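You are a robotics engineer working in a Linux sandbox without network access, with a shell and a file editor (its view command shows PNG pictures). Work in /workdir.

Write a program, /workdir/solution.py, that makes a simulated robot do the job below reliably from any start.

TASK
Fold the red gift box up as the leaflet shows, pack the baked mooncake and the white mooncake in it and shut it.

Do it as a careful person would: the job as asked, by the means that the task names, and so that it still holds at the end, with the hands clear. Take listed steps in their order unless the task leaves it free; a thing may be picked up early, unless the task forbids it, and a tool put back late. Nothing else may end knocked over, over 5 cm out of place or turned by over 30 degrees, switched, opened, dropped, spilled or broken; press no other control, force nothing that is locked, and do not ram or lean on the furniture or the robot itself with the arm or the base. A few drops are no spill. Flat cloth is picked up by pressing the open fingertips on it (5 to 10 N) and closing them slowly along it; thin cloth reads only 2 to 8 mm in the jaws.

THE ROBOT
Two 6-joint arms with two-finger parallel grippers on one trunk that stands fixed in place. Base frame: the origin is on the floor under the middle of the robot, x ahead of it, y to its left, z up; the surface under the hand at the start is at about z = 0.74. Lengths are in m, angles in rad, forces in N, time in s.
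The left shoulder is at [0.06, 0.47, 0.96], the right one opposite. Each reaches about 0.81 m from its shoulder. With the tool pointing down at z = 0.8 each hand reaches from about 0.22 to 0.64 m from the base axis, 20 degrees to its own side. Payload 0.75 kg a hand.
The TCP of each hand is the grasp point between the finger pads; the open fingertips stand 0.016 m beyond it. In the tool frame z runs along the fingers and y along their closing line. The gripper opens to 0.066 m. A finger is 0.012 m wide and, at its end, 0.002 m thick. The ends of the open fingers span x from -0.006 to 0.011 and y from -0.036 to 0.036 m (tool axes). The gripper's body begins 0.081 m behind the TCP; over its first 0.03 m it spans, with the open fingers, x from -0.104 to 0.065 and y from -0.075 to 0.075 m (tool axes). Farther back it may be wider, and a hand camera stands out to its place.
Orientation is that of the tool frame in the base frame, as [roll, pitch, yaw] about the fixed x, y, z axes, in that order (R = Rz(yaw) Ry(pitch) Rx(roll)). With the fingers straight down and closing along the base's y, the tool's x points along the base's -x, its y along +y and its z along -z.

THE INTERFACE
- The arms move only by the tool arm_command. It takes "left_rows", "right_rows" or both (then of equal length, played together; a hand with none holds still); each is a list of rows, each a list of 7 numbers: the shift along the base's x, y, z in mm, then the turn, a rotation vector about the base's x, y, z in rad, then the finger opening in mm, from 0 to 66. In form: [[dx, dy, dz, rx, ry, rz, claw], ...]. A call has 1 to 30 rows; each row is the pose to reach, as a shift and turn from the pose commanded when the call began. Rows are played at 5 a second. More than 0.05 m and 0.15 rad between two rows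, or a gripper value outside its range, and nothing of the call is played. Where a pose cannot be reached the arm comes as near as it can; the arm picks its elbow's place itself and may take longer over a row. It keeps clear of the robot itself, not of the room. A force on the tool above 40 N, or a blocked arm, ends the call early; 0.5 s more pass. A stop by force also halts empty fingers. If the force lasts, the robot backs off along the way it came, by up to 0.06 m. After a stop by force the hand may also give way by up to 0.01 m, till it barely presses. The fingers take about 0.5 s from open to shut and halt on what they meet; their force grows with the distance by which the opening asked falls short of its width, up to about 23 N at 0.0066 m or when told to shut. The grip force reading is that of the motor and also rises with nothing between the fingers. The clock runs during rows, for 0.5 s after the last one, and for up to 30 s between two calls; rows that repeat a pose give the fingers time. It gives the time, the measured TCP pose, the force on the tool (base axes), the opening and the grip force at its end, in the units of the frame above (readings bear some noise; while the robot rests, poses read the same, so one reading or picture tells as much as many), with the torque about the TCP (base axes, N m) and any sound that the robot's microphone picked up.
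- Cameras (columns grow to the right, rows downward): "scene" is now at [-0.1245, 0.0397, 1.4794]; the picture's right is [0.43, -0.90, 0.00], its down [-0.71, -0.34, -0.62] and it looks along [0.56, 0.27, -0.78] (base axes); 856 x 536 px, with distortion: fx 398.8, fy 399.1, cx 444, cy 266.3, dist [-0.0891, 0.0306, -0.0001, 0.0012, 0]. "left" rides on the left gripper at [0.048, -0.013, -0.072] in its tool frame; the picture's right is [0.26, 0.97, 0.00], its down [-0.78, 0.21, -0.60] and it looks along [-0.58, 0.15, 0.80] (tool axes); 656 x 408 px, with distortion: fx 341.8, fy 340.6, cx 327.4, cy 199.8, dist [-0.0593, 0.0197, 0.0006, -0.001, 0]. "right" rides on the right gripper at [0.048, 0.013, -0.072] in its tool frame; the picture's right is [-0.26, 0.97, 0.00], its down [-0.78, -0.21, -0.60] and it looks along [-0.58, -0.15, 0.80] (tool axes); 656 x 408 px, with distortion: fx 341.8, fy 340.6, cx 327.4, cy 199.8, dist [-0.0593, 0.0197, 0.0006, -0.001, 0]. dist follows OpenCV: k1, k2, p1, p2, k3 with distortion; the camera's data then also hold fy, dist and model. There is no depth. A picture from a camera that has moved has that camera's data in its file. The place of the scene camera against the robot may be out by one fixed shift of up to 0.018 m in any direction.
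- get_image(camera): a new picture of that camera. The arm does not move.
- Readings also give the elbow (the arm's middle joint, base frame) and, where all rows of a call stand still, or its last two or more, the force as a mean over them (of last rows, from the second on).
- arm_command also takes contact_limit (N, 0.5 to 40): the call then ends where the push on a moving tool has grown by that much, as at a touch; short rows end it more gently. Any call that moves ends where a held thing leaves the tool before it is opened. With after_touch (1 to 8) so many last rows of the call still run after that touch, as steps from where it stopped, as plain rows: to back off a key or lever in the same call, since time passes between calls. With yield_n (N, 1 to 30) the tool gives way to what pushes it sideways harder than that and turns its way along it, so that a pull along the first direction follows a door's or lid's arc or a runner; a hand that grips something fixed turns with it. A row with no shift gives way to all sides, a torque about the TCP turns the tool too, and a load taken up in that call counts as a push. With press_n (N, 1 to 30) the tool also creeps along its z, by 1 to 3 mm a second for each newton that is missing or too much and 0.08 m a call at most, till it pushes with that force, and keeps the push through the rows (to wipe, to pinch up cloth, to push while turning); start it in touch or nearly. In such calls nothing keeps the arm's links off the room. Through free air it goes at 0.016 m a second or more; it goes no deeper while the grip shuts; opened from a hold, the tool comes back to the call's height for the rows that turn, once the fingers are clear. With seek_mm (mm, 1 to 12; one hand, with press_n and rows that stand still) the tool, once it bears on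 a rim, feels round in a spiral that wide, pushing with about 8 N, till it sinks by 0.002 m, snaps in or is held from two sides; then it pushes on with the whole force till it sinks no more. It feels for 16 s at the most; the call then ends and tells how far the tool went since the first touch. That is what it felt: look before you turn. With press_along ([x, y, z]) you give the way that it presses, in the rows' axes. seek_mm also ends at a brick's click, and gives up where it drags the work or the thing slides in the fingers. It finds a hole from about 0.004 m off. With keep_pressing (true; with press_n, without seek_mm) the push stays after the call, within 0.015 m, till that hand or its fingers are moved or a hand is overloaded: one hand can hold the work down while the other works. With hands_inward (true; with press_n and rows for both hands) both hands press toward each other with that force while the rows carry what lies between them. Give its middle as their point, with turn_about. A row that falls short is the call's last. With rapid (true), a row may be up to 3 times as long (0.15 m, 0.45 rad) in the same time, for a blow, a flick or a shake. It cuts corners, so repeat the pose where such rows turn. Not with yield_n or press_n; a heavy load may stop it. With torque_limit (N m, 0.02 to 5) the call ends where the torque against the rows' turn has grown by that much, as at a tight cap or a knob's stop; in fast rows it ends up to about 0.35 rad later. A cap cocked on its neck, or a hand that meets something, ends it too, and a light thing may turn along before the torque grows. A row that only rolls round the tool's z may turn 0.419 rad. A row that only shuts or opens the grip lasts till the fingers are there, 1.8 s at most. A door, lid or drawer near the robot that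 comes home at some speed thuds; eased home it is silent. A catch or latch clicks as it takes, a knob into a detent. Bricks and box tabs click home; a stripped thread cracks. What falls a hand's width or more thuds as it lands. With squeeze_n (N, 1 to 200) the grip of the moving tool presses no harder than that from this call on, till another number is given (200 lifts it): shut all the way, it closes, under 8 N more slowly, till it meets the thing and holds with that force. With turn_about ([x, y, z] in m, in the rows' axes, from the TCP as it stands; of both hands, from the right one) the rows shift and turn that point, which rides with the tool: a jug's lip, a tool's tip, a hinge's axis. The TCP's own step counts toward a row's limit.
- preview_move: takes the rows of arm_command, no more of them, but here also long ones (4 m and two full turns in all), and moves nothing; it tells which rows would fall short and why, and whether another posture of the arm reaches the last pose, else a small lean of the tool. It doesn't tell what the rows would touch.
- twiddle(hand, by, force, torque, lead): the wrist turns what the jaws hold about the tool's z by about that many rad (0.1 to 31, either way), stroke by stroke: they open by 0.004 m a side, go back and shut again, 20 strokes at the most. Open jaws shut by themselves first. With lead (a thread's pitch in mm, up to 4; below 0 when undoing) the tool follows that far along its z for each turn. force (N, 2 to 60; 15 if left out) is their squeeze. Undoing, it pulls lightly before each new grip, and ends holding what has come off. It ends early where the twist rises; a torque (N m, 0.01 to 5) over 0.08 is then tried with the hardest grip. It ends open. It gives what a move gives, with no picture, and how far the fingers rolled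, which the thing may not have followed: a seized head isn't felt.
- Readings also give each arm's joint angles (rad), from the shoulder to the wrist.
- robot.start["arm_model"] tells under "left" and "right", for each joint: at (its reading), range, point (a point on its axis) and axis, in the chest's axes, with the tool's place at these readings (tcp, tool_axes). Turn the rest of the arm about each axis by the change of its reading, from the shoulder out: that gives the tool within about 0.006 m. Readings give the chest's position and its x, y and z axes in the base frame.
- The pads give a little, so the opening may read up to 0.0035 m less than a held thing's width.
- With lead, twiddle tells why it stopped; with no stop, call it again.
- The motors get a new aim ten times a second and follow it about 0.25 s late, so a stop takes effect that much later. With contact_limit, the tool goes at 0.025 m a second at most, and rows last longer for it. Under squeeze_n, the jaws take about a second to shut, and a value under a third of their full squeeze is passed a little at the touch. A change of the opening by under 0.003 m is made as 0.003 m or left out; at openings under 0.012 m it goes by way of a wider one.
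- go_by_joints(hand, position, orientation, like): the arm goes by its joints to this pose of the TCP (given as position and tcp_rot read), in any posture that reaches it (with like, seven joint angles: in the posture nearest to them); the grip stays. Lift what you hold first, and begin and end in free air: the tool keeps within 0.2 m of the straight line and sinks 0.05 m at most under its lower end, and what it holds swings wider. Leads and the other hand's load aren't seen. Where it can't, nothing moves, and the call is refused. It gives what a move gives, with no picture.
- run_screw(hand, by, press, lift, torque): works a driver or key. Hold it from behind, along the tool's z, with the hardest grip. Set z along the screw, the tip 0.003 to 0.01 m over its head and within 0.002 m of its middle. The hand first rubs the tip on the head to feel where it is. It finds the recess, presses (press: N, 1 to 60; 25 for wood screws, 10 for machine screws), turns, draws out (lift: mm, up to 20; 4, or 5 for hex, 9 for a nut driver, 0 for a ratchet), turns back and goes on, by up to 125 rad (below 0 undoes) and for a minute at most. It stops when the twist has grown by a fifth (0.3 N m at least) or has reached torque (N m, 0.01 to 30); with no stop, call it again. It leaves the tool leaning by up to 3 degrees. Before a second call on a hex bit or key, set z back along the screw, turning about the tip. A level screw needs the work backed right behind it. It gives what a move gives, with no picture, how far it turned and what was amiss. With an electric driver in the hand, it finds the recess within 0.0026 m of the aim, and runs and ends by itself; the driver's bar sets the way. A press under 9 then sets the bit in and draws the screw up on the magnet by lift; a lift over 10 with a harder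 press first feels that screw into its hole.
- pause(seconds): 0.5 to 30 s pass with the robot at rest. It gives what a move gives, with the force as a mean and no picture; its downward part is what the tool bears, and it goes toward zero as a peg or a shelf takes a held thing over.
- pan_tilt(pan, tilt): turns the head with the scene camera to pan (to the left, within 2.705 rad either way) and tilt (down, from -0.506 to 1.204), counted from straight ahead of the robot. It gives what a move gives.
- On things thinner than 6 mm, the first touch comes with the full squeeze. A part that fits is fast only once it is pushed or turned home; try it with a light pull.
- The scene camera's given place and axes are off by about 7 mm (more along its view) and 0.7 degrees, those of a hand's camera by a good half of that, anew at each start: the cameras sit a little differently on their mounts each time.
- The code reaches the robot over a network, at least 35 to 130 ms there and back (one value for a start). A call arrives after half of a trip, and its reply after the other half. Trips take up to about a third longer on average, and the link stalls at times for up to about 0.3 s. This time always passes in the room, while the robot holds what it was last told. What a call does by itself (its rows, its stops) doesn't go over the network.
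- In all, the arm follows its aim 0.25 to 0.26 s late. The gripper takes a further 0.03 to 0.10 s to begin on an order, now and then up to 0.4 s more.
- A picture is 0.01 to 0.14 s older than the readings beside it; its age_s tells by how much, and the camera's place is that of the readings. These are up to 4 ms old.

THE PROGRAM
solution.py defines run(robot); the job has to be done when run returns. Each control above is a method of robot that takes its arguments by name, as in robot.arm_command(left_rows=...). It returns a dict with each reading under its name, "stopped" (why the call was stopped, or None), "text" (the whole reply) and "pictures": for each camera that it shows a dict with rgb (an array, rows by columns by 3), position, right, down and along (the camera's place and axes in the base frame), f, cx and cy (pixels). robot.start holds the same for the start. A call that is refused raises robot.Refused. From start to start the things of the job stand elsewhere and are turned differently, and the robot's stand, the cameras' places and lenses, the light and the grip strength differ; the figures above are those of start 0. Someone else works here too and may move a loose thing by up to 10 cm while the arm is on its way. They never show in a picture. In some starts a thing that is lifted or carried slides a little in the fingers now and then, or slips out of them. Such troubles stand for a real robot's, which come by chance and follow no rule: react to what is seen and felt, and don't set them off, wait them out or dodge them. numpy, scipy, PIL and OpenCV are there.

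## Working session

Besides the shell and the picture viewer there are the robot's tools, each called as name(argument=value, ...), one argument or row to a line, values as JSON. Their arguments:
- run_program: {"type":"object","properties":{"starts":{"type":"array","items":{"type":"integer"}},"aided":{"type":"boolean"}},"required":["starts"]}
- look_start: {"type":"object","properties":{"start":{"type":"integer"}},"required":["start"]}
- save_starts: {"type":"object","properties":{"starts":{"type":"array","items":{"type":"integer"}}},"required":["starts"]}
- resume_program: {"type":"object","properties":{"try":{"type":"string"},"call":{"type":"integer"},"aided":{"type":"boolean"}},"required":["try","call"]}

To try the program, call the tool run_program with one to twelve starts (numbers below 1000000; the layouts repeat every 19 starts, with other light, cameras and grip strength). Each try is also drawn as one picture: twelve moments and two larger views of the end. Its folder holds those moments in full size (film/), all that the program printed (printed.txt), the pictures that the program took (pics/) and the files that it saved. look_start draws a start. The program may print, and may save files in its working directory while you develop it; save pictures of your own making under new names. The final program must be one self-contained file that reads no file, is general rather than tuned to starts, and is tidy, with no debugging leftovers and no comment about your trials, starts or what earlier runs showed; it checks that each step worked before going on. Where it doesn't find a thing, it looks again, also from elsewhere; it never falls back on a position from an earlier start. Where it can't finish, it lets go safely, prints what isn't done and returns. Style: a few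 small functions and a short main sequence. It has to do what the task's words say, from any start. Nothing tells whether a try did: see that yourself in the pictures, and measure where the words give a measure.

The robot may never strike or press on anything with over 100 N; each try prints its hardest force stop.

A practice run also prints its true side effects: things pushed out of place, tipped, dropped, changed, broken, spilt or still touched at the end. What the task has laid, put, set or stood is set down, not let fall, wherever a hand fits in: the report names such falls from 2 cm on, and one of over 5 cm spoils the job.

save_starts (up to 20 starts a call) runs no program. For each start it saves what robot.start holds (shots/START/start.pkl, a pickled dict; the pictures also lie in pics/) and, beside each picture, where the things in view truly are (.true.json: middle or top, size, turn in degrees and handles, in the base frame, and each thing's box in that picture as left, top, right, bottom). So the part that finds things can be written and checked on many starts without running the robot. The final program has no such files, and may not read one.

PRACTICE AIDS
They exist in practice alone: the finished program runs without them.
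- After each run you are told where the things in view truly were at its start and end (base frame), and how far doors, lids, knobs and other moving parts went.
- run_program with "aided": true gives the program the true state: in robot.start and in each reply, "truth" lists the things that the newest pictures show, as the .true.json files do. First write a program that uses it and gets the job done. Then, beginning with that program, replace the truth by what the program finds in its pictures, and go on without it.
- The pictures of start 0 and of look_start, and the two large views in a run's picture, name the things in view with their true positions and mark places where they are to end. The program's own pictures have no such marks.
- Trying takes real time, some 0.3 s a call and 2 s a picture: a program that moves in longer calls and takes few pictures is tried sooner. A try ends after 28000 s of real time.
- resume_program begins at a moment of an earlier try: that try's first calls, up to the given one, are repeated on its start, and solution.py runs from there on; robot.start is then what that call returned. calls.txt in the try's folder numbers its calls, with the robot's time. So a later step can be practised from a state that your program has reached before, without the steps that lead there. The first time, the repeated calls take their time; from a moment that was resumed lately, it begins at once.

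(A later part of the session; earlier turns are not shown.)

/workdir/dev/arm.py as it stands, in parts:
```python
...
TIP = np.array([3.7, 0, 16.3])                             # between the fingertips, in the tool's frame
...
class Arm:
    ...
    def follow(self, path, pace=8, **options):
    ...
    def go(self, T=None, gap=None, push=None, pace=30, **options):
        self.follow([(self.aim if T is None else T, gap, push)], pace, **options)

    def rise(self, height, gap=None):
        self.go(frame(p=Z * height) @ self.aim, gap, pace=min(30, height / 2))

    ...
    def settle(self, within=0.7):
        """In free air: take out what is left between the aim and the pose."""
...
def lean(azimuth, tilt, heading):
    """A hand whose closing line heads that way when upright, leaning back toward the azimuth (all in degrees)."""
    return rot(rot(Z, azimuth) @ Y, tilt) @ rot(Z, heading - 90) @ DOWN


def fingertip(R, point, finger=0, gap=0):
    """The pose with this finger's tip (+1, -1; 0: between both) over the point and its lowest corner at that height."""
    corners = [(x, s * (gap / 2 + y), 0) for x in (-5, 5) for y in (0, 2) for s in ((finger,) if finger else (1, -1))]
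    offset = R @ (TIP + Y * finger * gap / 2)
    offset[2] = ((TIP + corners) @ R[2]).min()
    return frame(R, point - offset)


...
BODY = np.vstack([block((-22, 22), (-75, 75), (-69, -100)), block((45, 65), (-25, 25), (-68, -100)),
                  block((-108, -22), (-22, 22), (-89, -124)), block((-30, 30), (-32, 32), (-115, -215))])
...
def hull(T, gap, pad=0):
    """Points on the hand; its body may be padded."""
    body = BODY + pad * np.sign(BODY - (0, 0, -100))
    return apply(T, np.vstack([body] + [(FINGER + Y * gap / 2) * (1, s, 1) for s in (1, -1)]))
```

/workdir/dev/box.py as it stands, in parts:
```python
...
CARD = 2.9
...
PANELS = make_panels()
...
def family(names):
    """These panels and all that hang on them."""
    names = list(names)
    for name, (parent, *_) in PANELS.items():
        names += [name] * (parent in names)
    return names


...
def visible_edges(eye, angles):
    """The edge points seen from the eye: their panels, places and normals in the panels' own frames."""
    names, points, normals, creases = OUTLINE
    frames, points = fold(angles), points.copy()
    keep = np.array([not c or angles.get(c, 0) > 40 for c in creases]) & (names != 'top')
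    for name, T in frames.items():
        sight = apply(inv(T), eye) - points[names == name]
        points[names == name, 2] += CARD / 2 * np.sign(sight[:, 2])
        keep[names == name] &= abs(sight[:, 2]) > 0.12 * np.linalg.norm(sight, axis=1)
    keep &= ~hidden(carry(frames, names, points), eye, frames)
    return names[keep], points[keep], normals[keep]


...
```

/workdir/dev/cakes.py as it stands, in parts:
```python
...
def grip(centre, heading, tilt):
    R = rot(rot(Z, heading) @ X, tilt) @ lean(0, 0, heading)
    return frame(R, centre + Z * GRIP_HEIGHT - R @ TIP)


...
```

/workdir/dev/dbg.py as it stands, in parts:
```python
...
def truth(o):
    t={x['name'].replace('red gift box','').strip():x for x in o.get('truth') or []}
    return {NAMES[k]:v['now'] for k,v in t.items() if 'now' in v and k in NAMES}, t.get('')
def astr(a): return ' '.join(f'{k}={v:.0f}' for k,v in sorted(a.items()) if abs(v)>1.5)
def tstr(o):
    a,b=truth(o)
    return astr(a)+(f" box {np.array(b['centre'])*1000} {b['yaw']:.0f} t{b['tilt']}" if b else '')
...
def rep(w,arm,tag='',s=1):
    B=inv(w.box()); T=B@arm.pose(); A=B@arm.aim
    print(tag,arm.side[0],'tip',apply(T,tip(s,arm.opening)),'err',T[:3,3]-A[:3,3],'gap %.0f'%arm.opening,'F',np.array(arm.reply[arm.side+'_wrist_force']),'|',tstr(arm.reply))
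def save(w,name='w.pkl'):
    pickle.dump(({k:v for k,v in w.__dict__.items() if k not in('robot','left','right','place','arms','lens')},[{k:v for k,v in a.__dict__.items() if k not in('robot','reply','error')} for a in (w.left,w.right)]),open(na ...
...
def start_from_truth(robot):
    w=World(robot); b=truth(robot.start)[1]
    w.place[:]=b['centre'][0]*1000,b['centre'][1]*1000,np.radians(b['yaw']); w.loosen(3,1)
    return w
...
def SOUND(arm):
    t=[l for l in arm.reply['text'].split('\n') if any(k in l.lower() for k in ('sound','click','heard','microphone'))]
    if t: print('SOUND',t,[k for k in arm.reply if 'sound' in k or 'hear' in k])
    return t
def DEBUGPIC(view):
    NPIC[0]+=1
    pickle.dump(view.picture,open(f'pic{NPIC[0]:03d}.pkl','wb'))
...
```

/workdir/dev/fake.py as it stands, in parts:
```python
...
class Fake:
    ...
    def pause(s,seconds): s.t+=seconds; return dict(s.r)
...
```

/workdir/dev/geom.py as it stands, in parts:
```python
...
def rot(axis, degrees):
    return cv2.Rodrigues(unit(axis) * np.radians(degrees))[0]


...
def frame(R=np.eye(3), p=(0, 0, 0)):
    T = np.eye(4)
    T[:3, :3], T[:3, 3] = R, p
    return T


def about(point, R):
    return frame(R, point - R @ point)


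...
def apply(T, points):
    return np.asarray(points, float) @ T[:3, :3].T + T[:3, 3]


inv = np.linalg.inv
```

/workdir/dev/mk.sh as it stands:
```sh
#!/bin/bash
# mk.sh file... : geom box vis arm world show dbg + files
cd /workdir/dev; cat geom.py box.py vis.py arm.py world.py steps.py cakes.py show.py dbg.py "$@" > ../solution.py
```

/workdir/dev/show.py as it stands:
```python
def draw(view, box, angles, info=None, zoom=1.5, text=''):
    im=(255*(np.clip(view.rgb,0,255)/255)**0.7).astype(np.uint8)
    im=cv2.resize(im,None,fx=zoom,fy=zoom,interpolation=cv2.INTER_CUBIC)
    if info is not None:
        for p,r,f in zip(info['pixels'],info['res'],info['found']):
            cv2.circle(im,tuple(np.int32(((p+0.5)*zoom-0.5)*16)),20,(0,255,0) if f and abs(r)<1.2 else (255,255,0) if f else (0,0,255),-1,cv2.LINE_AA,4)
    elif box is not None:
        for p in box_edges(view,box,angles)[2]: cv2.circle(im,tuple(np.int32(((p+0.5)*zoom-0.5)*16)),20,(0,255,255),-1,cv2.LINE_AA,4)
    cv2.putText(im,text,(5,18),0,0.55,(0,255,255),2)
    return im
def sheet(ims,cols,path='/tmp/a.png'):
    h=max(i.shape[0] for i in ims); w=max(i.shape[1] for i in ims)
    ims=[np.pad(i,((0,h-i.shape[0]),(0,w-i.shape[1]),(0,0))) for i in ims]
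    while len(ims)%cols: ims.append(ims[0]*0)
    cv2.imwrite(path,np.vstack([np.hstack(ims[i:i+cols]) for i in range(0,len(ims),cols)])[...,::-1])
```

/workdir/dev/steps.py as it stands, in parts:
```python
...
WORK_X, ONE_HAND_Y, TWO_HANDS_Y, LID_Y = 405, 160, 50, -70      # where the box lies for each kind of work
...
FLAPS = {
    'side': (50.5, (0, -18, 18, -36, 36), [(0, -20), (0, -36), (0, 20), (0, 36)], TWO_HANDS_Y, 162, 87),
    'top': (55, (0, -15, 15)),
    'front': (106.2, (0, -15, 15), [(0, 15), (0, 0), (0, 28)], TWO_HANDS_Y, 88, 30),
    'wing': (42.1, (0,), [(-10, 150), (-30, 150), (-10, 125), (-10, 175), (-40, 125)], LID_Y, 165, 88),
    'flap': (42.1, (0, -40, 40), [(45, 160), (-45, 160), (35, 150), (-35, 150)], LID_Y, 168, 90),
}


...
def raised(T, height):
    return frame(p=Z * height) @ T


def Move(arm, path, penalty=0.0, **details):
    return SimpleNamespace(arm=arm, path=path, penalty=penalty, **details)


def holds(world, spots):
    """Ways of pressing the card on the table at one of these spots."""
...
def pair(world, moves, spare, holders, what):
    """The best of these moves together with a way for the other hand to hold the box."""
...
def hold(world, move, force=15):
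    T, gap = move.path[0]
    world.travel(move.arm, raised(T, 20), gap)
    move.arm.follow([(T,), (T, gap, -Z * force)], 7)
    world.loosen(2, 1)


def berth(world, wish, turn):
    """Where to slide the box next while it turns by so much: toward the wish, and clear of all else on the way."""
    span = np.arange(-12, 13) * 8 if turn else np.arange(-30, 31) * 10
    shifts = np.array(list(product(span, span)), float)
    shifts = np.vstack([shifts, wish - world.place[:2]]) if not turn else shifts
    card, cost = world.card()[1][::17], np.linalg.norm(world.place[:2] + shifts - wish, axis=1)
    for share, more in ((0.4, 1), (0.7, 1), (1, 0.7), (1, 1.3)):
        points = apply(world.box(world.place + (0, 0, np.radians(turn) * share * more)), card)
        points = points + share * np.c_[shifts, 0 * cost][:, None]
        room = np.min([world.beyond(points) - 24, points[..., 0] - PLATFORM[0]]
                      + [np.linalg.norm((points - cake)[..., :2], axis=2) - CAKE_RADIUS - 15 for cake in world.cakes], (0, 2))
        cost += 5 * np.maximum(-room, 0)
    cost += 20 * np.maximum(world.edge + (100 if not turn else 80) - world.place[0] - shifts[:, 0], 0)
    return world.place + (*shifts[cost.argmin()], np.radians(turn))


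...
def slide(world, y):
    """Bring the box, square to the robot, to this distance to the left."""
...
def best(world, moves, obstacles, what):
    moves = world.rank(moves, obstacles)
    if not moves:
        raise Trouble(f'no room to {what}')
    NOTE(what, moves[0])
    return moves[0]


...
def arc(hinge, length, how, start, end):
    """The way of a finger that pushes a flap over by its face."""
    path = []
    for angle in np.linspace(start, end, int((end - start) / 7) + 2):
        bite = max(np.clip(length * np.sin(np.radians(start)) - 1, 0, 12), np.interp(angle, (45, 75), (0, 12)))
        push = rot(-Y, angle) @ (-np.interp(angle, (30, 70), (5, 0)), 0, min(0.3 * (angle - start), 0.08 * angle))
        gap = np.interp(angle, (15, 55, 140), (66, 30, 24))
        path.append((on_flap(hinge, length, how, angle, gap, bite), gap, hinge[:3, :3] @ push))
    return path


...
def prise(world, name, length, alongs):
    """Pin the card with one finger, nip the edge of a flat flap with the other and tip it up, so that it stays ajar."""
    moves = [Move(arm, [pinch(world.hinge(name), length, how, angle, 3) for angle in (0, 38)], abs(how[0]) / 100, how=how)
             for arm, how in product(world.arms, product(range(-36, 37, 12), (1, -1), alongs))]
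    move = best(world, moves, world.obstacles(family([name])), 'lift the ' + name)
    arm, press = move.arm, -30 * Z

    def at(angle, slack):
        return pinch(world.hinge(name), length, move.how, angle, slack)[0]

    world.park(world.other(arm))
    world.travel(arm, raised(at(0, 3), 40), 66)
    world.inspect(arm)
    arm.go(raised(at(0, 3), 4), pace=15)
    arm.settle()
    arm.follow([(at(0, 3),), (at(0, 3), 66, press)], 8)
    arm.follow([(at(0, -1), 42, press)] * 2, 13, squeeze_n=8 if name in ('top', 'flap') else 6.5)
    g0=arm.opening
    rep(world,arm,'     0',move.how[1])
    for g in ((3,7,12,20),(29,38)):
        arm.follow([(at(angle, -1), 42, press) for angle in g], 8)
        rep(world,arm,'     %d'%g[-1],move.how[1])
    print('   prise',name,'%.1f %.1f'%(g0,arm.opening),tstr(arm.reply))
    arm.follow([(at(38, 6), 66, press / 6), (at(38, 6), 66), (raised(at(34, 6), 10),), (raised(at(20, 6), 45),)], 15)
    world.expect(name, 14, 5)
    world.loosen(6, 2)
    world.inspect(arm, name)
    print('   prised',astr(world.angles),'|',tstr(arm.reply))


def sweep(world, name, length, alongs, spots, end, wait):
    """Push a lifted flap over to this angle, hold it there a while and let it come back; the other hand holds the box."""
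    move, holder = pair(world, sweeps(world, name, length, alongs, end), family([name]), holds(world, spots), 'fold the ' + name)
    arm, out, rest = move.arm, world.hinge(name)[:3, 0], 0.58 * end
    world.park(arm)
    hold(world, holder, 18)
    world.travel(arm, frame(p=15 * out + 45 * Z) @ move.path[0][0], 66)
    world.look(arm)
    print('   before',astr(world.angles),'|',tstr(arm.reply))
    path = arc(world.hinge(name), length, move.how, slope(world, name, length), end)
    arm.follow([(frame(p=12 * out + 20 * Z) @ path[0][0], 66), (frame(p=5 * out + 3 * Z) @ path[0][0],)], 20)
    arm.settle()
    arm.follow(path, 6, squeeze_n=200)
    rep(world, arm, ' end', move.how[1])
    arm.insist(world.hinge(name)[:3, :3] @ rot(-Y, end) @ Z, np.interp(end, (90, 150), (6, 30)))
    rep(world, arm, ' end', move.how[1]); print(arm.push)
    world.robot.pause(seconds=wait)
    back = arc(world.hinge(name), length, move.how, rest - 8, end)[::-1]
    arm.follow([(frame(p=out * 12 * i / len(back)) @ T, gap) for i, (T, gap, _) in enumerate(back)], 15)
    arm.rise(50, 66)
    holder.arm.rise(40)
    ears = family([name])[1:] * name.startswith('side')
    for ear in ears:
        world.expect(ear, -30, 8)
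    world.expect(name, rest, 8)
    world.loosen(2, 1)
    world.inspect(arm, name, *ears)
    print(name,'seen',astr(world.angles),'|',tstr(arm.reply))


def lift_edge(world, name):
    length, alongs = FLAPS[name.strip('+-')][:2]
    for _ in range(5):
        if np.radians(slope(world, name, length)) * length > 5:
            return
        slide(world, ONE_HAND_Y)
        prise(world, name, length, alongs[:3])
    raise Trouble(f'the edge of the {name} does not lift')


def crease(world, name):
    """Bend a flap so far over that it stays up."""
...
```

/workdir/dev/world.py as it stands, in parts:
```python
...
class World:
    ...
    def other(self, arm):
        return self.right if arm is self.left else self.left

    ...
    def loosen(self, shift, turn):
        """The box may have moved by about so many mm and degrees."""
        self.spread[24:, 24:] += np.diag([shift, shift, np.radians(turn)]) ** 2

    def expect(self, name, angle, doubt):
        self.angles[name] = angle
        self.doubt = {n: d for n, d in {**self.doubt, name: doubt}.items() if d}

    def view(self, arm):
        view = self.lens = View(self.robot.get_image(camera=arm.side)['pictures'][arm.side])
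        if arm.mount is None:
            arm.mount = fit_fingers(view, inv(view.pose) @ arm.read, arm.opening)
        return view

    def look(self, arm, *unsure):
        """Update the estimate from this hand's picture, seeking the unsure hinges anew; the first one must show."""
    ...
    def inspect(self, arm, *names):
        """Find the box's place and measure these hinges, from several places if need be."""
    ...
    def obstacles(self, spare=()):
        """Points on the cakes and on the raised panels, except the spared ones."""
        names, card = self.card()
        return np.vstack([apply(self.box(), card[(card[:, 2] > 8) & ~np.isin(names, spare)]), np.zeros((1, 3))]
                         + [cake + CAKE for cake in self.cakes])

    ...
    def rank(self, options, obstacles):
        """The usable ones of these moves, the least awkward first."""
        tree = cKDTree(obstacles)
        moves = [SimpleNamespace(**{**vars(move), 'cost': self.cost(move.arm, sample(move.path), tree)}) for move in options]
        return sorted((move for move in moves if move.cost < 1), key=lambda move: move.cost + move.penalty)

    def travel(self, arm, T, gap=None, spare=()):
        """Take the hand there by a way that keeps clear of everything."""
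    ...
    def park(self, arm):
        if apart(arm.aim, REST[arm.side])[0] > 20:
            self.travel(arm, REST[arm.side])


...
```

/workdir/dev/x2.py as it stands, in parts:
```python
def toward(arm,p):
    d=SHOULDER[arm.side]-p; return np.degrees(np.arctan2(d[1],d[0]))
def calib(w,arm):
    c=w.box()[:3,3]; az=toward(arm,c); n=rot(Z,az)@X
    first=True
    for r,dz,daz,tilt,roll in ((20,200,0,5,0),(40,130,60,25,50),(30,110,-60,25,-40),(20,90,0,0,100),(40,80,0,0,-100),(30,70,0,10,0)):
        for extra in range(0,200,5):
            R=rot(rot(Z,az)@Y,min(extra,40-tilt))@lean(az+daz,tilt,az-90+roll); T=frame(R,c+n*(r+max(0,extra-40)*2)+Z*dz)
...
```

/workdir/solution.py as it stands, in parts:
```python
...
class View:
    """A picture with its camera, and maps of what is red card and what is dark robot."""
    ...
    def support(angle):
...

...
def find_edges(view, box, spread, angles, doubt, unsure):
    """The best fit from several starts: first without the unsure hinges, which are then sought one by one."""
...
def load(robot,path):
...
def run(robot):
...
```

View /tmp/a.png

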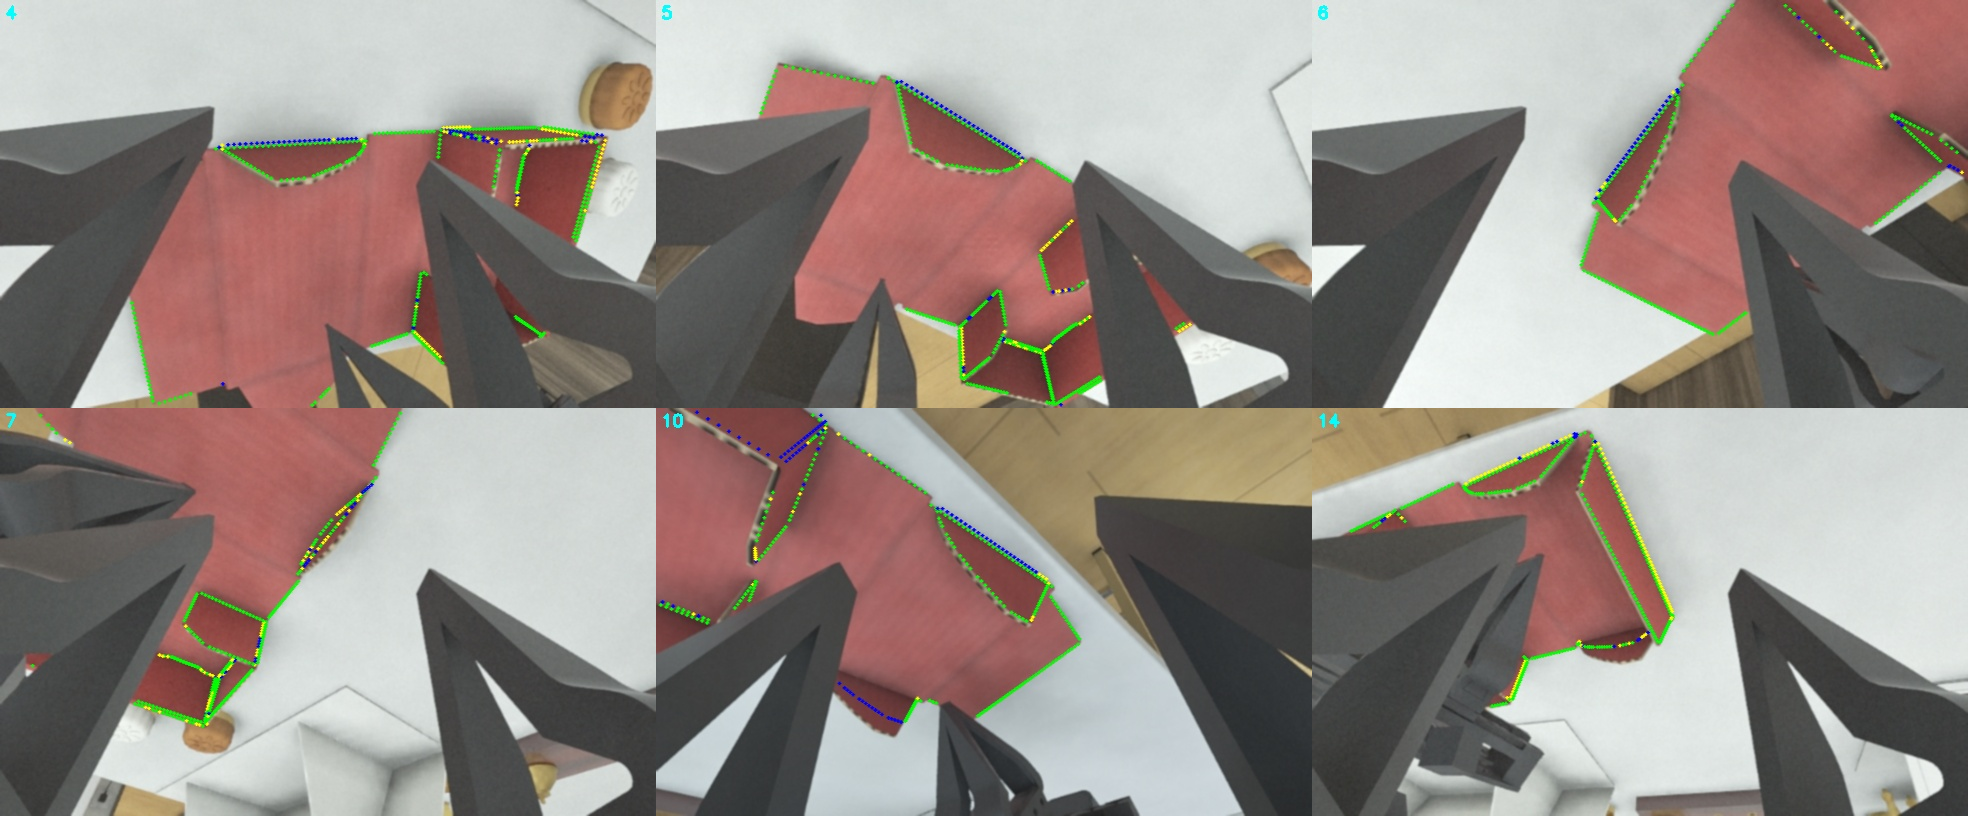

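```bash
cd /workdir/dev; cat > relook.py <<'E'
"""Re-fit saved looks: relook.py run..."""
import sys,glob,pickle; sys.path.insert(0,'/workdir')
import solution as S, numpy as np
from solution import *
tot=[0,0,0]; errs=[]; shares=[]
for r in sys.argv[1:]:
  for f in sorted(glob.glob(f'/workdir/runs/{int(r):03d}_start*/look*.pkl')):
    pic,box,spread,angles,doubt,unsure,true=pickle.load(open(f,'rb'))[:7]
    angles={n:(a if n in unsure or abs(true.get(n,a)-a)<6 else true[n]) for n,a in angles.items()}
    fit=find_edges(View(pic),box,spread,angles,doubt,unsure); tot[0]+=1
    bad=fit is None or fit.count<40 or fit.share<0.65
    vague=[] if bad else [n for n in unsure if sum(fit.support[m] for m in family([n]))<12 or fit.doubt[n]>2.5]
    if fit: shares.append(fit.share)
    if bad or (unsure and unsure[0] in vague): tot[1]+=1; print(f[14:],'rejected',unsure,fit and (fit.count,round(fit.share,2),[(sum(fit.support[m] for m in family([n])),round(fit.doubt[n],1)) for n in unsure])); continue
    for n in unsure:
        if n in true and n not in vague:
            errs.append(fit.angles[n]-true[n])
            if abs(errs[-1])>3: print(f[14:],n,'%.0f true %.0f'%(fit.angles[n],true[n]))
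print(tot,'rms',np.sqrt(np.mean(np.square(errs))),len(errs),'share',np.percentile(shares,[5,25,50]).round(2).tolist())
E
python3 - <<'E'
s=open('box.py').read()
s=s.replace("""    keep = np.array([not c or angles.get(c, 0) > 40 for c in creases]) & (names != 'top')
""","""    keep = np.array([not c or angles.get(c, 0) > 40 for c in creases]) & (names != 'top')
    keep &= (names != creases) | ~np.isin(names, ('wing+', 'wing-', 'flap'))
""").replace("> 0.12 * np.linalg","> GRAZE * np.linalg")
open('box.py','w').write(s)
E
for g in 0.12 0.22; do echo "GRAZE=$g" > /tmp/g.py; ./mk.sh /tmp/g.py; echo $g; python3 relook.py 61 69 70; done
```

```text
0.12
061_start16/look001.pkl rejected () (np.int64(34), np.float64(0.6), [])
[66, 1, 0] rms 1.4630179733503914 28 share [0.75, 0.82, 0.86]
0.22
061_start16/look001.pkl rejected () (np.int64(34), np.float64(0.6), [])
061_start16/look014.pkl rejected ('side+', 'fear+', 'bear+') (np.int64(210), np.float64(0.88), [(np.int64(6), np.float64(0.9)), (np.int64(6), np.float64(1.2)), (np.int64(0), np.float64(6.0))])
061_start16/look022.pkl rejected ('fear-',) (np.int64(304), np.float64(0.88), [(np.int64(0), np.float64(6.0))])
061_start16/look028.pkl rejected ('bear-',) (np.int64(265), np.float64(0.78), [(np.int64(-18), np.float64(3.7))])
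070_start16/look007.pkl rejected ('wing+',) (np.int64(223), np.float64(0.84), [(np.int64(0), np.float64(6.0))])
[66, 5, 0] rms 1.549012995713927 22 share [0.76, 0.82, 0.87]
```

```bash
cd /workdir/dev; sed -i 's/> GRAZE \* np.linalg/> 0.12 * np.linalg/' box.py; cat > e40.py <<'E'
def run(robot):
    w=start_from_truth(robot); w.edge=305; a=w.left
    calib(w,a)
    def place():
        b=truth(a.reply)[1]; return np.array([b['centre'][0]*1000,b['centre'][1]*1000,np.radians(b['yaw'])])
    sign=1
    for spot,head,force,pace in (((107,0),90,13,8),((107,0),90,25,8),((107,0),90,6,8),((107,0),90,13,30),((0,149),0,13,8),((0,149),0,25,8),((0,149),90,13,8),((0,149),90,13,30),((0,-134),0,13,8),((0,216),0,13,8),((107,-50),90,13,8),((107,-50),90,13,8),((0,77),0,13,8)):
        p=apply(w.box(),(*spot,CARD)); yaw=np.degrees(w.place[2]); tw=50*sign
        cands=[]
        for h in (head,head+180):
            for tilt in (0,15,-15,30,-30):
                hh=yaw+h-0.2*tw; T=fingertip(rot(rot(Z,hh)@X,tilt)@lean(0,0,hh),p,0,66)
                cands.append(Move(a,[(about(p,rot(Z,s*tw))@T,66) for s in (0,0.5,1)],abs(tilt)/100,tilt=tilt))
        m=w.rank(cands,w.obstacles())
        if not m: print('no',spot); continue
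        m=m[0]; p0=place()
        hold(w,m,force)
        a.follow([(T,g,-force*Z) for T,g in m.path[1:]],pace); a.go(pace=7); a.rise(60)
        p1=place(); print(spot,head,force,pace,'tilt',m.tilt,'twist',tw,'turn %.0f'%np.degrees(p1[2]-p0[2]),'spot moved',(apply(w.box(p1),(*spot,0))-apply(w.box(p0),(*spot,0)))[:2])
        w.place[:]+=p1-p0; w.loosen(3,1); w.look(a)
        sign=1 if np.degrees(w.place[2])<0 else -1
E
./mk.sh x2.py e40.py
```

```text
(no output)
```

run_program(
  starts=[16],
  aided=true,
)

```text
start 16: the program ran to its end; ended at 125 s after 79 calls; force stops 0; side effects: none; picture: runs/071_start16/film.png
truly, at the start (base frame, m): red gift box middle [0.441, 0.205, 0.741], turned -12.0 degrees; baked mooncake middle [0.414, -0.09, 0.755], turned -27.0 degrees; red gift box inside top [0.441, 0.207, 0.743], turned -12.0 degrees; white mooncake middle [0.461, -0.22, 0.755], turned -89.0 degrees; red gift box left front ear middle [0.32, 0.152, 0.741], turned to -0.0 degrees (shut 90.0, open 0.0); red gift box left side middle [0.336, 0.228, 0.741], turned to -0.0 degrees (shut 90.0, open 0.0); red gift box front wall middle [0.425, 0.13, 0.741], turned to -0.0 degrees (shut 90.0, open 0.0); red gift box wall top middle [0.419, 0.102, 0.741], turned to -0.0 degrees (shut 90.0, open 0.0); red gift box inner wall middle [0.413, 0.074, 0.741], turned to -0.0 degrees (shut 90.0, open 0.0); red gift box left back ear middle [0.353, 0.303, 0.741], turned to 0.0 degrees (shut 90.0, open 0.0); red gift box back wall middle [0.457, 0.281, 0.741], turned to -0.0 degrees (shut 90.0, open 0.0); red gift box left lid wing middle [0.381, 0.373, 0.741], turned to 0.0 degrees (shut 90.0, open 0.0); red gift box right front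 ear middle [0.529, 0.107, 0.741], turned to -0.0 degrees (shut 90.0, open 0.0); red gift box right side middle [0.546, 0.183, 0.741], turned to -0.0 degrees (shut 90.0, open 0.0); red gift box lid middle [0.473, 0.351, 0.741], turned to -0.0 degrees (shut 90.0, open 0.0); red gift box right back ear middle [0.562, 0.258, 0.741], turned to 0.0 degrees (shut 90.0, open 0.0)
truly, at the end (base frame, m): red gift box middle [0.419, 0.117, 0.742], turned 4.0 degrees; baked mooncake middle [0.414, -0.09, 0.755], turned -27.0 degrees; red gift box inside top [0.419, 0.119, 0.743], turned 4.0 degrees; white mooncake middle [0.461, -0.22, 0.755], turned -89.0 degrees; red gift box back wall middle [0.414, 0.194, 0.741], turned to -0.0 degrees (shut 90.0, open 0.0); red gift box lid middle [0.409, 0.266, 0.742], turned to 0.0 degrees (shut 90.0, open 0.0); red gift box right back ear middle [0.52, 0.201, 0.742], turned to 0.1 degrees (shut 90.0, open 0.0); red gift box left back ear middle [0.307, 0.187, 0.742], turned to 0.1 degrees (shut 90.0, open 0.0); red gift box right side middle [0.526, 0.124, 0.742], turned to 0.1 degrees (shut 90.0, open 0.0); red gift box right lid wing middle [0.503, 0.275, 0.742], turned to 0.2 degrees (shut 90.0, open 0.0); red gift box left side middle [0.312, 0.11, 0.742], turned to 0.1 degrees (shut 90.0, open 0.0); red gift box left lid wing middle [0.314, 0.262, 0.742], turned to 0.2 degrees (shut 90.0, open 0.0); red gift box front wall middle [0.424, 0.04, 0.742], turned to 0.0 degrees (shut 90.0, open 0.0); red gift box lid flap middle [0.404, 0.333, 0.742], turned to -0.0 degrees (shut 90.0, open 0.0); red gift box wall top middle [0.426, 0.011, 0.742], turned to -0.0 degrees (shut 90.0, open 0.0); red gift box right front ear middle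 [0.531, 0.047, 0.742], turned to 0.1 degrees (shut 90.0, open 0.0)
truly, parts that move: red gift box left front ear turns from 90 (shut) to 0 (open) degrees: -0 at the start, -0 to -0 on the way, 0 at the end; red gift box left side turns from 90 (shut) to 0 (open) degrees: -0 at the start, -0 to 0.1 on the way, 0.1 at the end; red gift box front wall turns from 90 (shut) to 0 (open) degrees: -0 at the start, -0.2 to 0.1 on the way, 0 at the end; red gift box wall top turns from 90 (shut) to 0 (open) degrees: -0 at the start, -0.1 to -0 on the way, -0 at the end; red gift box inner wall turns from 90 (shut) to 0 (open) degrees: -0 at the start, -0 to 0.1 on the way, 0.1 at the end; red gift box left back ear turns from 90 (shut) to 0 (open) degrees: 0 at the start, 0 to 0.1 on the way, 0.1 at the end; red gift box back wall turns from 90 (shut) to 0 (open) degrees: -0 at the start, -0 to -0 on the way, -0 at the end; red gift box left lid wing turns from 90 (shut) to 0 (open) degrees: 0 at the start, 0 to 0.2 on the way, 0.2 at the end
left [ 0.1  0.3 -0.1  0.2  1.8  5.6] [ 4.9 -1.8  0.3] [440.1 205.3] -12.014876502984484
(107, 0) 90 13 8 tilt -15 twist 50 turn 9 spot moved [-1.8 -2.4]
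(107, 0) 90 25 8 tilt 0 twist 50 turn 14 spot moved [12.2  4. ]
(107, 0) 90 6 8 tilt -15 twist -50 turn -11 spot moved [-3.   0.6]
(107, 0) 90 13 30 tilt 0 twist 50 turn 12 spot moved [10.7  3.2]
(0, 149) 0 13 8 tilt 0 twist -50 turn -2 spot moved [ -2.9 -21. ]
(0, 149) 0 25 8 tilt 0 twist -50 turn -4 spot moved [ -1.7 -19.6]
(0, 149) 90 13 8 tilt 0 twist -50 turn -3 spot moved [ 6.8 -6.4]
(0, 149) 90 13 30 tilt 0 twist -50 turn -4 spot moved [10.4 -7.8]
(0, -134) 0 13 8 tilt -30 twist 50 turn 1 spot moved [-10.7  22. ]
(0, 216) 0 13 8 tilt 0 twist -50 turn -1 spot moved [ -9.2 -21. ]
no (107, -50)
no (107, -50)
(0, 77) 0 13 8 tilt 0 twist 50 turn 5 spot moved [0.3 7.8]
```

```bash
cd /workdir/dev; python3 - <<'E'
s=open('steps.py').read()
s=s.replace("""LID_Y, 168, 90),
""","""LID_Y, 168, 90),
    'back': (145, (0, -20, 20), [(0, 15), (0, 5), (0, 25)], LID_Y, 90, 35),
""")
s=s.replace("gap = np.interp(angle, (15, 55, 140), (66, 30, 24))","gap = np.interp(angle, (15, 55, 140), (66, 30, 24)) if length < 120 else 66")
s=s.replace("""        slide(world, ONE_HAND_Y)
        prise(world, name, length, alongs[:3])
""","""        if name == 'back':
            lift_lid(world)
        else:
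            prise(world, name, length, alongs[:3])
""")
s=s.replace("""so that it stays ajar.\"\"\"
""","""so that it stays ajar.\"\"\"
    slide(world, ONE_HAND_Y)
""")
s=s.replace('''def sweep(world,''','''def lift_lid(world):
    """Take the flat lid by a wing and lift it so far that a finger gets under it afterwards."""
    slide(world, LID_Y)
    moves = []
    for arm, (s, wing), flip, tilt in product(world.arms, ((1, 'wing+'), (-1, 'wing-')), (0, 180), (0, 15, -15)):
        R = world.panel(wing)[:3, :3] @ rot(Z, tilt) @ rot(Y, -90 * s) @ rot(Z, 90 + flip)
        path = [(frame(R, apply(world.panel(wing, {'back': angle}), (103 * s, 153, CARD / 2)) - R @ TIP), 24) for angle in range(0, 33, 8)]
        moves.append(Move(arm, path, abs(tilt) / 100))
    move, holder = pair(world, moves, family(['back']), holds(world, FLAPS['back'][2]), 'lift the lid')
    arm, path = move.arm, [T for T, _ in move.path]
    world.park(arm)
    hold(world, holder, 15)
    world.travel(arm, raised(path[0], 45), 24)
    arm.go(path[0], pace=10)
    arm.follow([(path[0], 0)] * 3, 20, squeeze_n=8)
    arm.follow([(T,) for T in path[1:] + path[-1:] * 8], 8)
    print('   lifted',arm.opening,tstr(arm.reply))
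    arm.follow([(path[2],), (path[2], 24), (path[2],), (raised(path[2], 50),)], 12, squeeze_n=200)
    holder.arm.rise(70)
    world.expect('back', 10, 5)
    world.loosen(3, 1)
    world.inspect(arm, 'back')
    print('   lifted',astr(world.angles),'|',tstr(arm.reply))


def sweep(world,''')
s+='''

def push_lid(world, R, back, lid, reach=72):
    """The pose of shut fingertips that touch the lid from behind, at these angles."""
    panel = world.panel('lid', {'back': back, 'lid': lid})
    T = frame(R, apply(panel, (0, 102.6 + reach, 0)) - R @ TIP)
    _, along, depth = apply(inv(panel), hull(T, 0)[len(BODY):]).T
    return frame(p=-panel[:3, 2] * depth[(100 < along) & (along < 198)].max()) @ T


def closing(world, how, start, end):
    """The way of the fingertips from one sum of the back wall's and the lid's angles to another."""
    azimuth, tilt, flip = how
    path = []
    for total in np.linspace(start, end, int((end - start) / 7) + 2):
        back = min(total - max(world.angles['lid'], 0), 90)
        R = world.box()[:3, :3] @ lean(azimuth, np.interp(total, (90, 150), (35, tilt)), azimuth + flip)
        path.append((push_lid(world, R, back, total - back), 0))
    return path


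def shut_lid(world):
    """Push the lid down while the other hand holds the front wall and its fingertips guide the flap in behind it."""
    slide(world, LID_Y)
    start = world.angles['back'] + world.angles['lid'] - 8
    moves = [Move(arm, closing(world, how, start, 180), abs(how[0] - 90) / 200, how=how)
             for arm, how in product(world.arms, product((90, 110, 130, 70), (20, 30, 40), (90, -90)))]
    guides = []
    for arm, tilt, flip in product(world.arms, (35, 42), (90, -90)):
        R = world.box()[:3, :3] @ lean(-90, tilt, flip - 90)
        point = apply(world.box(), (0, -44, 54.3))
        guides.append(Move(arm, [(fingertip(R, point), 0)], 0.2 * (flip > 0), point=point))
    move = best(world, moves, world.obstacles(list(PANELS)), 'shut the lid')
    guide = best(world, [g for g in guides if g.arm is not move.arm], world.obstacles(list(PANELS)), 'guide the flap')
    arm = move.arm
    world.park(arm)
    hold(world, guide, 18)
    rep(world,guide.arm,'guide')
    path = closing(world, move.how, start, 163)
    world.travel(arm, frame(p=20 * world.box()[:3, 1] + 30 * Z) @ path[0][0], 0)
    arm.go(path[0][0], pace=12)
    for i in range(0,len(path),2):
        arm.follow(path[i:i+2], 7); rep(world,arm,' %d'%i)
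    DEBUGPIC(world.view(guide.arm))
    guide.arm.follow([(guide.arm.aim,), (frame(p=25 * (Z - world.box()[:3, 1])) @ guide.arm.aim,)], 10)
    rep(world,arm,' alone')
    path = closing(world, move.how, 163, 180)
    arm.follow(path, 5); rep(world,arm,' down'); SOUND(arm)
    for F in (6,12,20):
        arm.go(push=-F * Z, pace=5); rep(world,arm,' F%d'%F); SOUND(arm)
    arm.rise(50); rep(world,arm,' free')
    world.robot.pause(seconds=3)
'''
open('steps.py','w').write(s)
s=open('cakes.py').read()
s+='''

def pack_cake(world, index, s):
    cake = world.cakes.pop(index)
    goal = apply(world.box(), (31 * s, 1.7, CARD))
    yaw = np.degrees(world.place[2])
    moves = [Move(arm, [(grip(cake, yaw + heading, tilt), 66), (raised(grip(goal, yaw + heading, tilt), 2), 58)], abs(tilt) / 100)
             for arm, heading, tilt in product(world.arms, (40, -40, 140, -140), (0, 8, -8))]
    move = best(world, moves, world.obstacles([n for n in PANELS if n not in family(['lid'])]), 'pack a cake')
    arm = move.arm
    world.park(world.other(arm))
    world.travel(arm, raised(move.path[0][0], 60), 66)
    DEBUGPIC(world.view(arm))
    arm.go(raised(move.path[0][0], 22), pace=15)
    arm.settle()
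    arm.go(move.path[0][0], pace=8)
    arm.follow([(arm.aim, 0)], 40, squeeze_n=4)
    arm.follow([(arm.aim, 0)] * 5, 40)
    print('grip',arm.opening,arm.reply[arm.side+'_gripper_force'])
    DEBUGPIC(world.view(arm))
    arm.rise(70)
    arm.go(raised(move.path[1][0], 65), pace=20)
    DEBUGPIC(world.view(arm))
    arm.go(raised(move.path[1][0], 10), pace=15)
    arm.settle()
    print('grip',arm.opening,arm.reply[arm.side+'_gripper_force'])
    arm.go(raised(move.path[1][0],-2), pace=4)
    arm.follow([(arm.aim, 59)] * 4, 40, squeeze_n=200)
    arm.rise(80)
    DEBUGPIC(world.view(arm))
    world.cakes.insert(index, goal)
'''
open('cakes.py','w').write(s)
E
cat > e41.py <<'E'
def run(robot):
    w=load(robot,'/workdir/runs/070_start16/w.pkl'); a=w.left; b=w.right
    w.expect('wing+',99,2)
    try:
        crease(w,'back')
        save(w,'w1.pkl'); robot.pause(seconds=0.51)
        pack_cake(w,0,1); pack_cake(w,1,-1)
        w.inspect(b)
    finally: save(w); robot.pause(seconds=0.52)
E
sed -i 's/world.edge + (100 if not turn else 80)/world.edge + (95 if not turn else 80)/' steps.py
./mk.sh x2.py e41.py; timeout 300 python3 fake.py 2>&1 | cut -c1-170| grep "plan\|stroke\|sim\|Error\|Trouble"; tail -1 ../runs/070_start16/calls.txt
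```

```text
  plan lift the lid | l cost 0.03 tilt 17 az 67 cam 99 | r cost 0.40 tilt 15 az -80 cam 100
  plan fold the back | l cost 0.63 tilt 21 az 126 cam 10 | r cost 0.73 tilt 30 az -155 cam 25
  plan pack a cake | r cost 0.48 tilt 8 az -124 cam -124
  plan pack a cake | r cost 0.71 tilt 0 az -180 cam -44
sim 102.63000000000004 calls 51 cpu 4.347806215286255
681 1106.5 s pause
```

```bash
cd /workdir; ls; ls dev; wc -l dev/*.py solution.py; cat dev/e41.py; cat dev/mk.sh
```

```text
dev
pics
runs
shots
solution.py
start0
arm.py
base0.py
base1.py
base2.py
box.py
cakes.py
dbg.py
e1.py
e10.py
e11.py
e12.py
e13.py
e14.py
e15.py
e16.py
e17.py
e18.py
e19.py
e2.py
e20.py
e21.py
e22.py
e23.py
e24.py
e25.py
e26.py
e27.py
e28.py
e29.py
e3.py
e30.py
e31.py
e32.py
e33.py
e34.py
e35.py
e36.py
e37.py
e38.py
e39.py
e4.py
e40.py
e41.py
e5.py
e6.py
e7.py
e8.py
e9.py
fake.py
fitlag.py
geo.py
geom.py
k.py
kin.py
looks.py
mk.sh
mont.py
old
plot.py
relook.py
show.py
steps.py
trueposes.json
util.py
vis.py
world.py
x1.py
x2.py
   211 dev/arm.py
    31 dev/base0.py
    45 dev/base1.py
    46 dev/base2.py
   113 dev/box.py
    66 dev/cakes.py
    52 dev/dbg.py
    18 dev/e1.py
    22 dev/e10.py
    25 dev/e11.py
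     2 dev/e12.py
    24 dev/e13.py
    20 dev/e14.py
    30 dev/e15.py
    24 dev/e16.py
    22 dev/e17.py
    18 dev/e18.py
    44 dev/e19.py
    21 dev/e2.py
    21 dev/e20.py
    16 dev/e21.py
    28 dev/e22.py
    22 dev/e23.py
     6 dev/e24.py
    28 dev/e25.py
     6 dev/e26.py
    13 dev/e27.py
     5 dev/e28.py
    19 dev/e29.py
    26 dev/e3.py
    30 dev/e30.py
    30 dev/e31.py
     8 dev/e32.py
     6 dev/e33.py
    12 dev/e34.py
    13 dev/e35.py
    14 dev/e36.py
    16 dev/e37.py
    20 dev/e38.py
     6 dev/e39.py
    18 dev/e4.py
    21 dev/e40.py
     9 dev/e41.py
     9 dev/e5.py
    30 dev/e6.py
    30 dev/e7.py
    33 dev/e8.py
    35 dev/e9.py
    39 dev/fake.py
    31 dev/fitlag.py
    28 dev/geo.py
    47 dev/geom.py
    25 dev/k.py
    18 dev/kin.py
     8 dev/looks.py
    14 dev/mont.py
    19 dev/plot.py
    19 dev/relook.py
    15 dev/show.py
   504 dev/steps.py
    16 dev/util.py
   187 dev/vis.py
   185 dev/world.py
    47 dev/x1.py
    15 dev/x2.py
  1404 solution.py
  3985 total
def run(robot):
    w=load(robot,'/workdir/runs/070_start16/w.pkl'); a=w.left; b=w.right
    w.expect('wing+',99,2)
    try:
        crease(w,'back')
        save(w,'w1.pkl'); robot.pause(seconds=0.51)
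        pack_cake(w,0,1); pack_cake(w,1,-1)
        w.inspect(b)
    finally: save(w); robot.pause(seconds=0.52)
#!/bin/bash
# mk.sh file... : geom box vis arm world show dbg + files
cd /workdir/dev; cat geom.py box.py vis.py arm.py world.py steps.py cakes.py show.py dbg.py "$@" > ../solution.py
```

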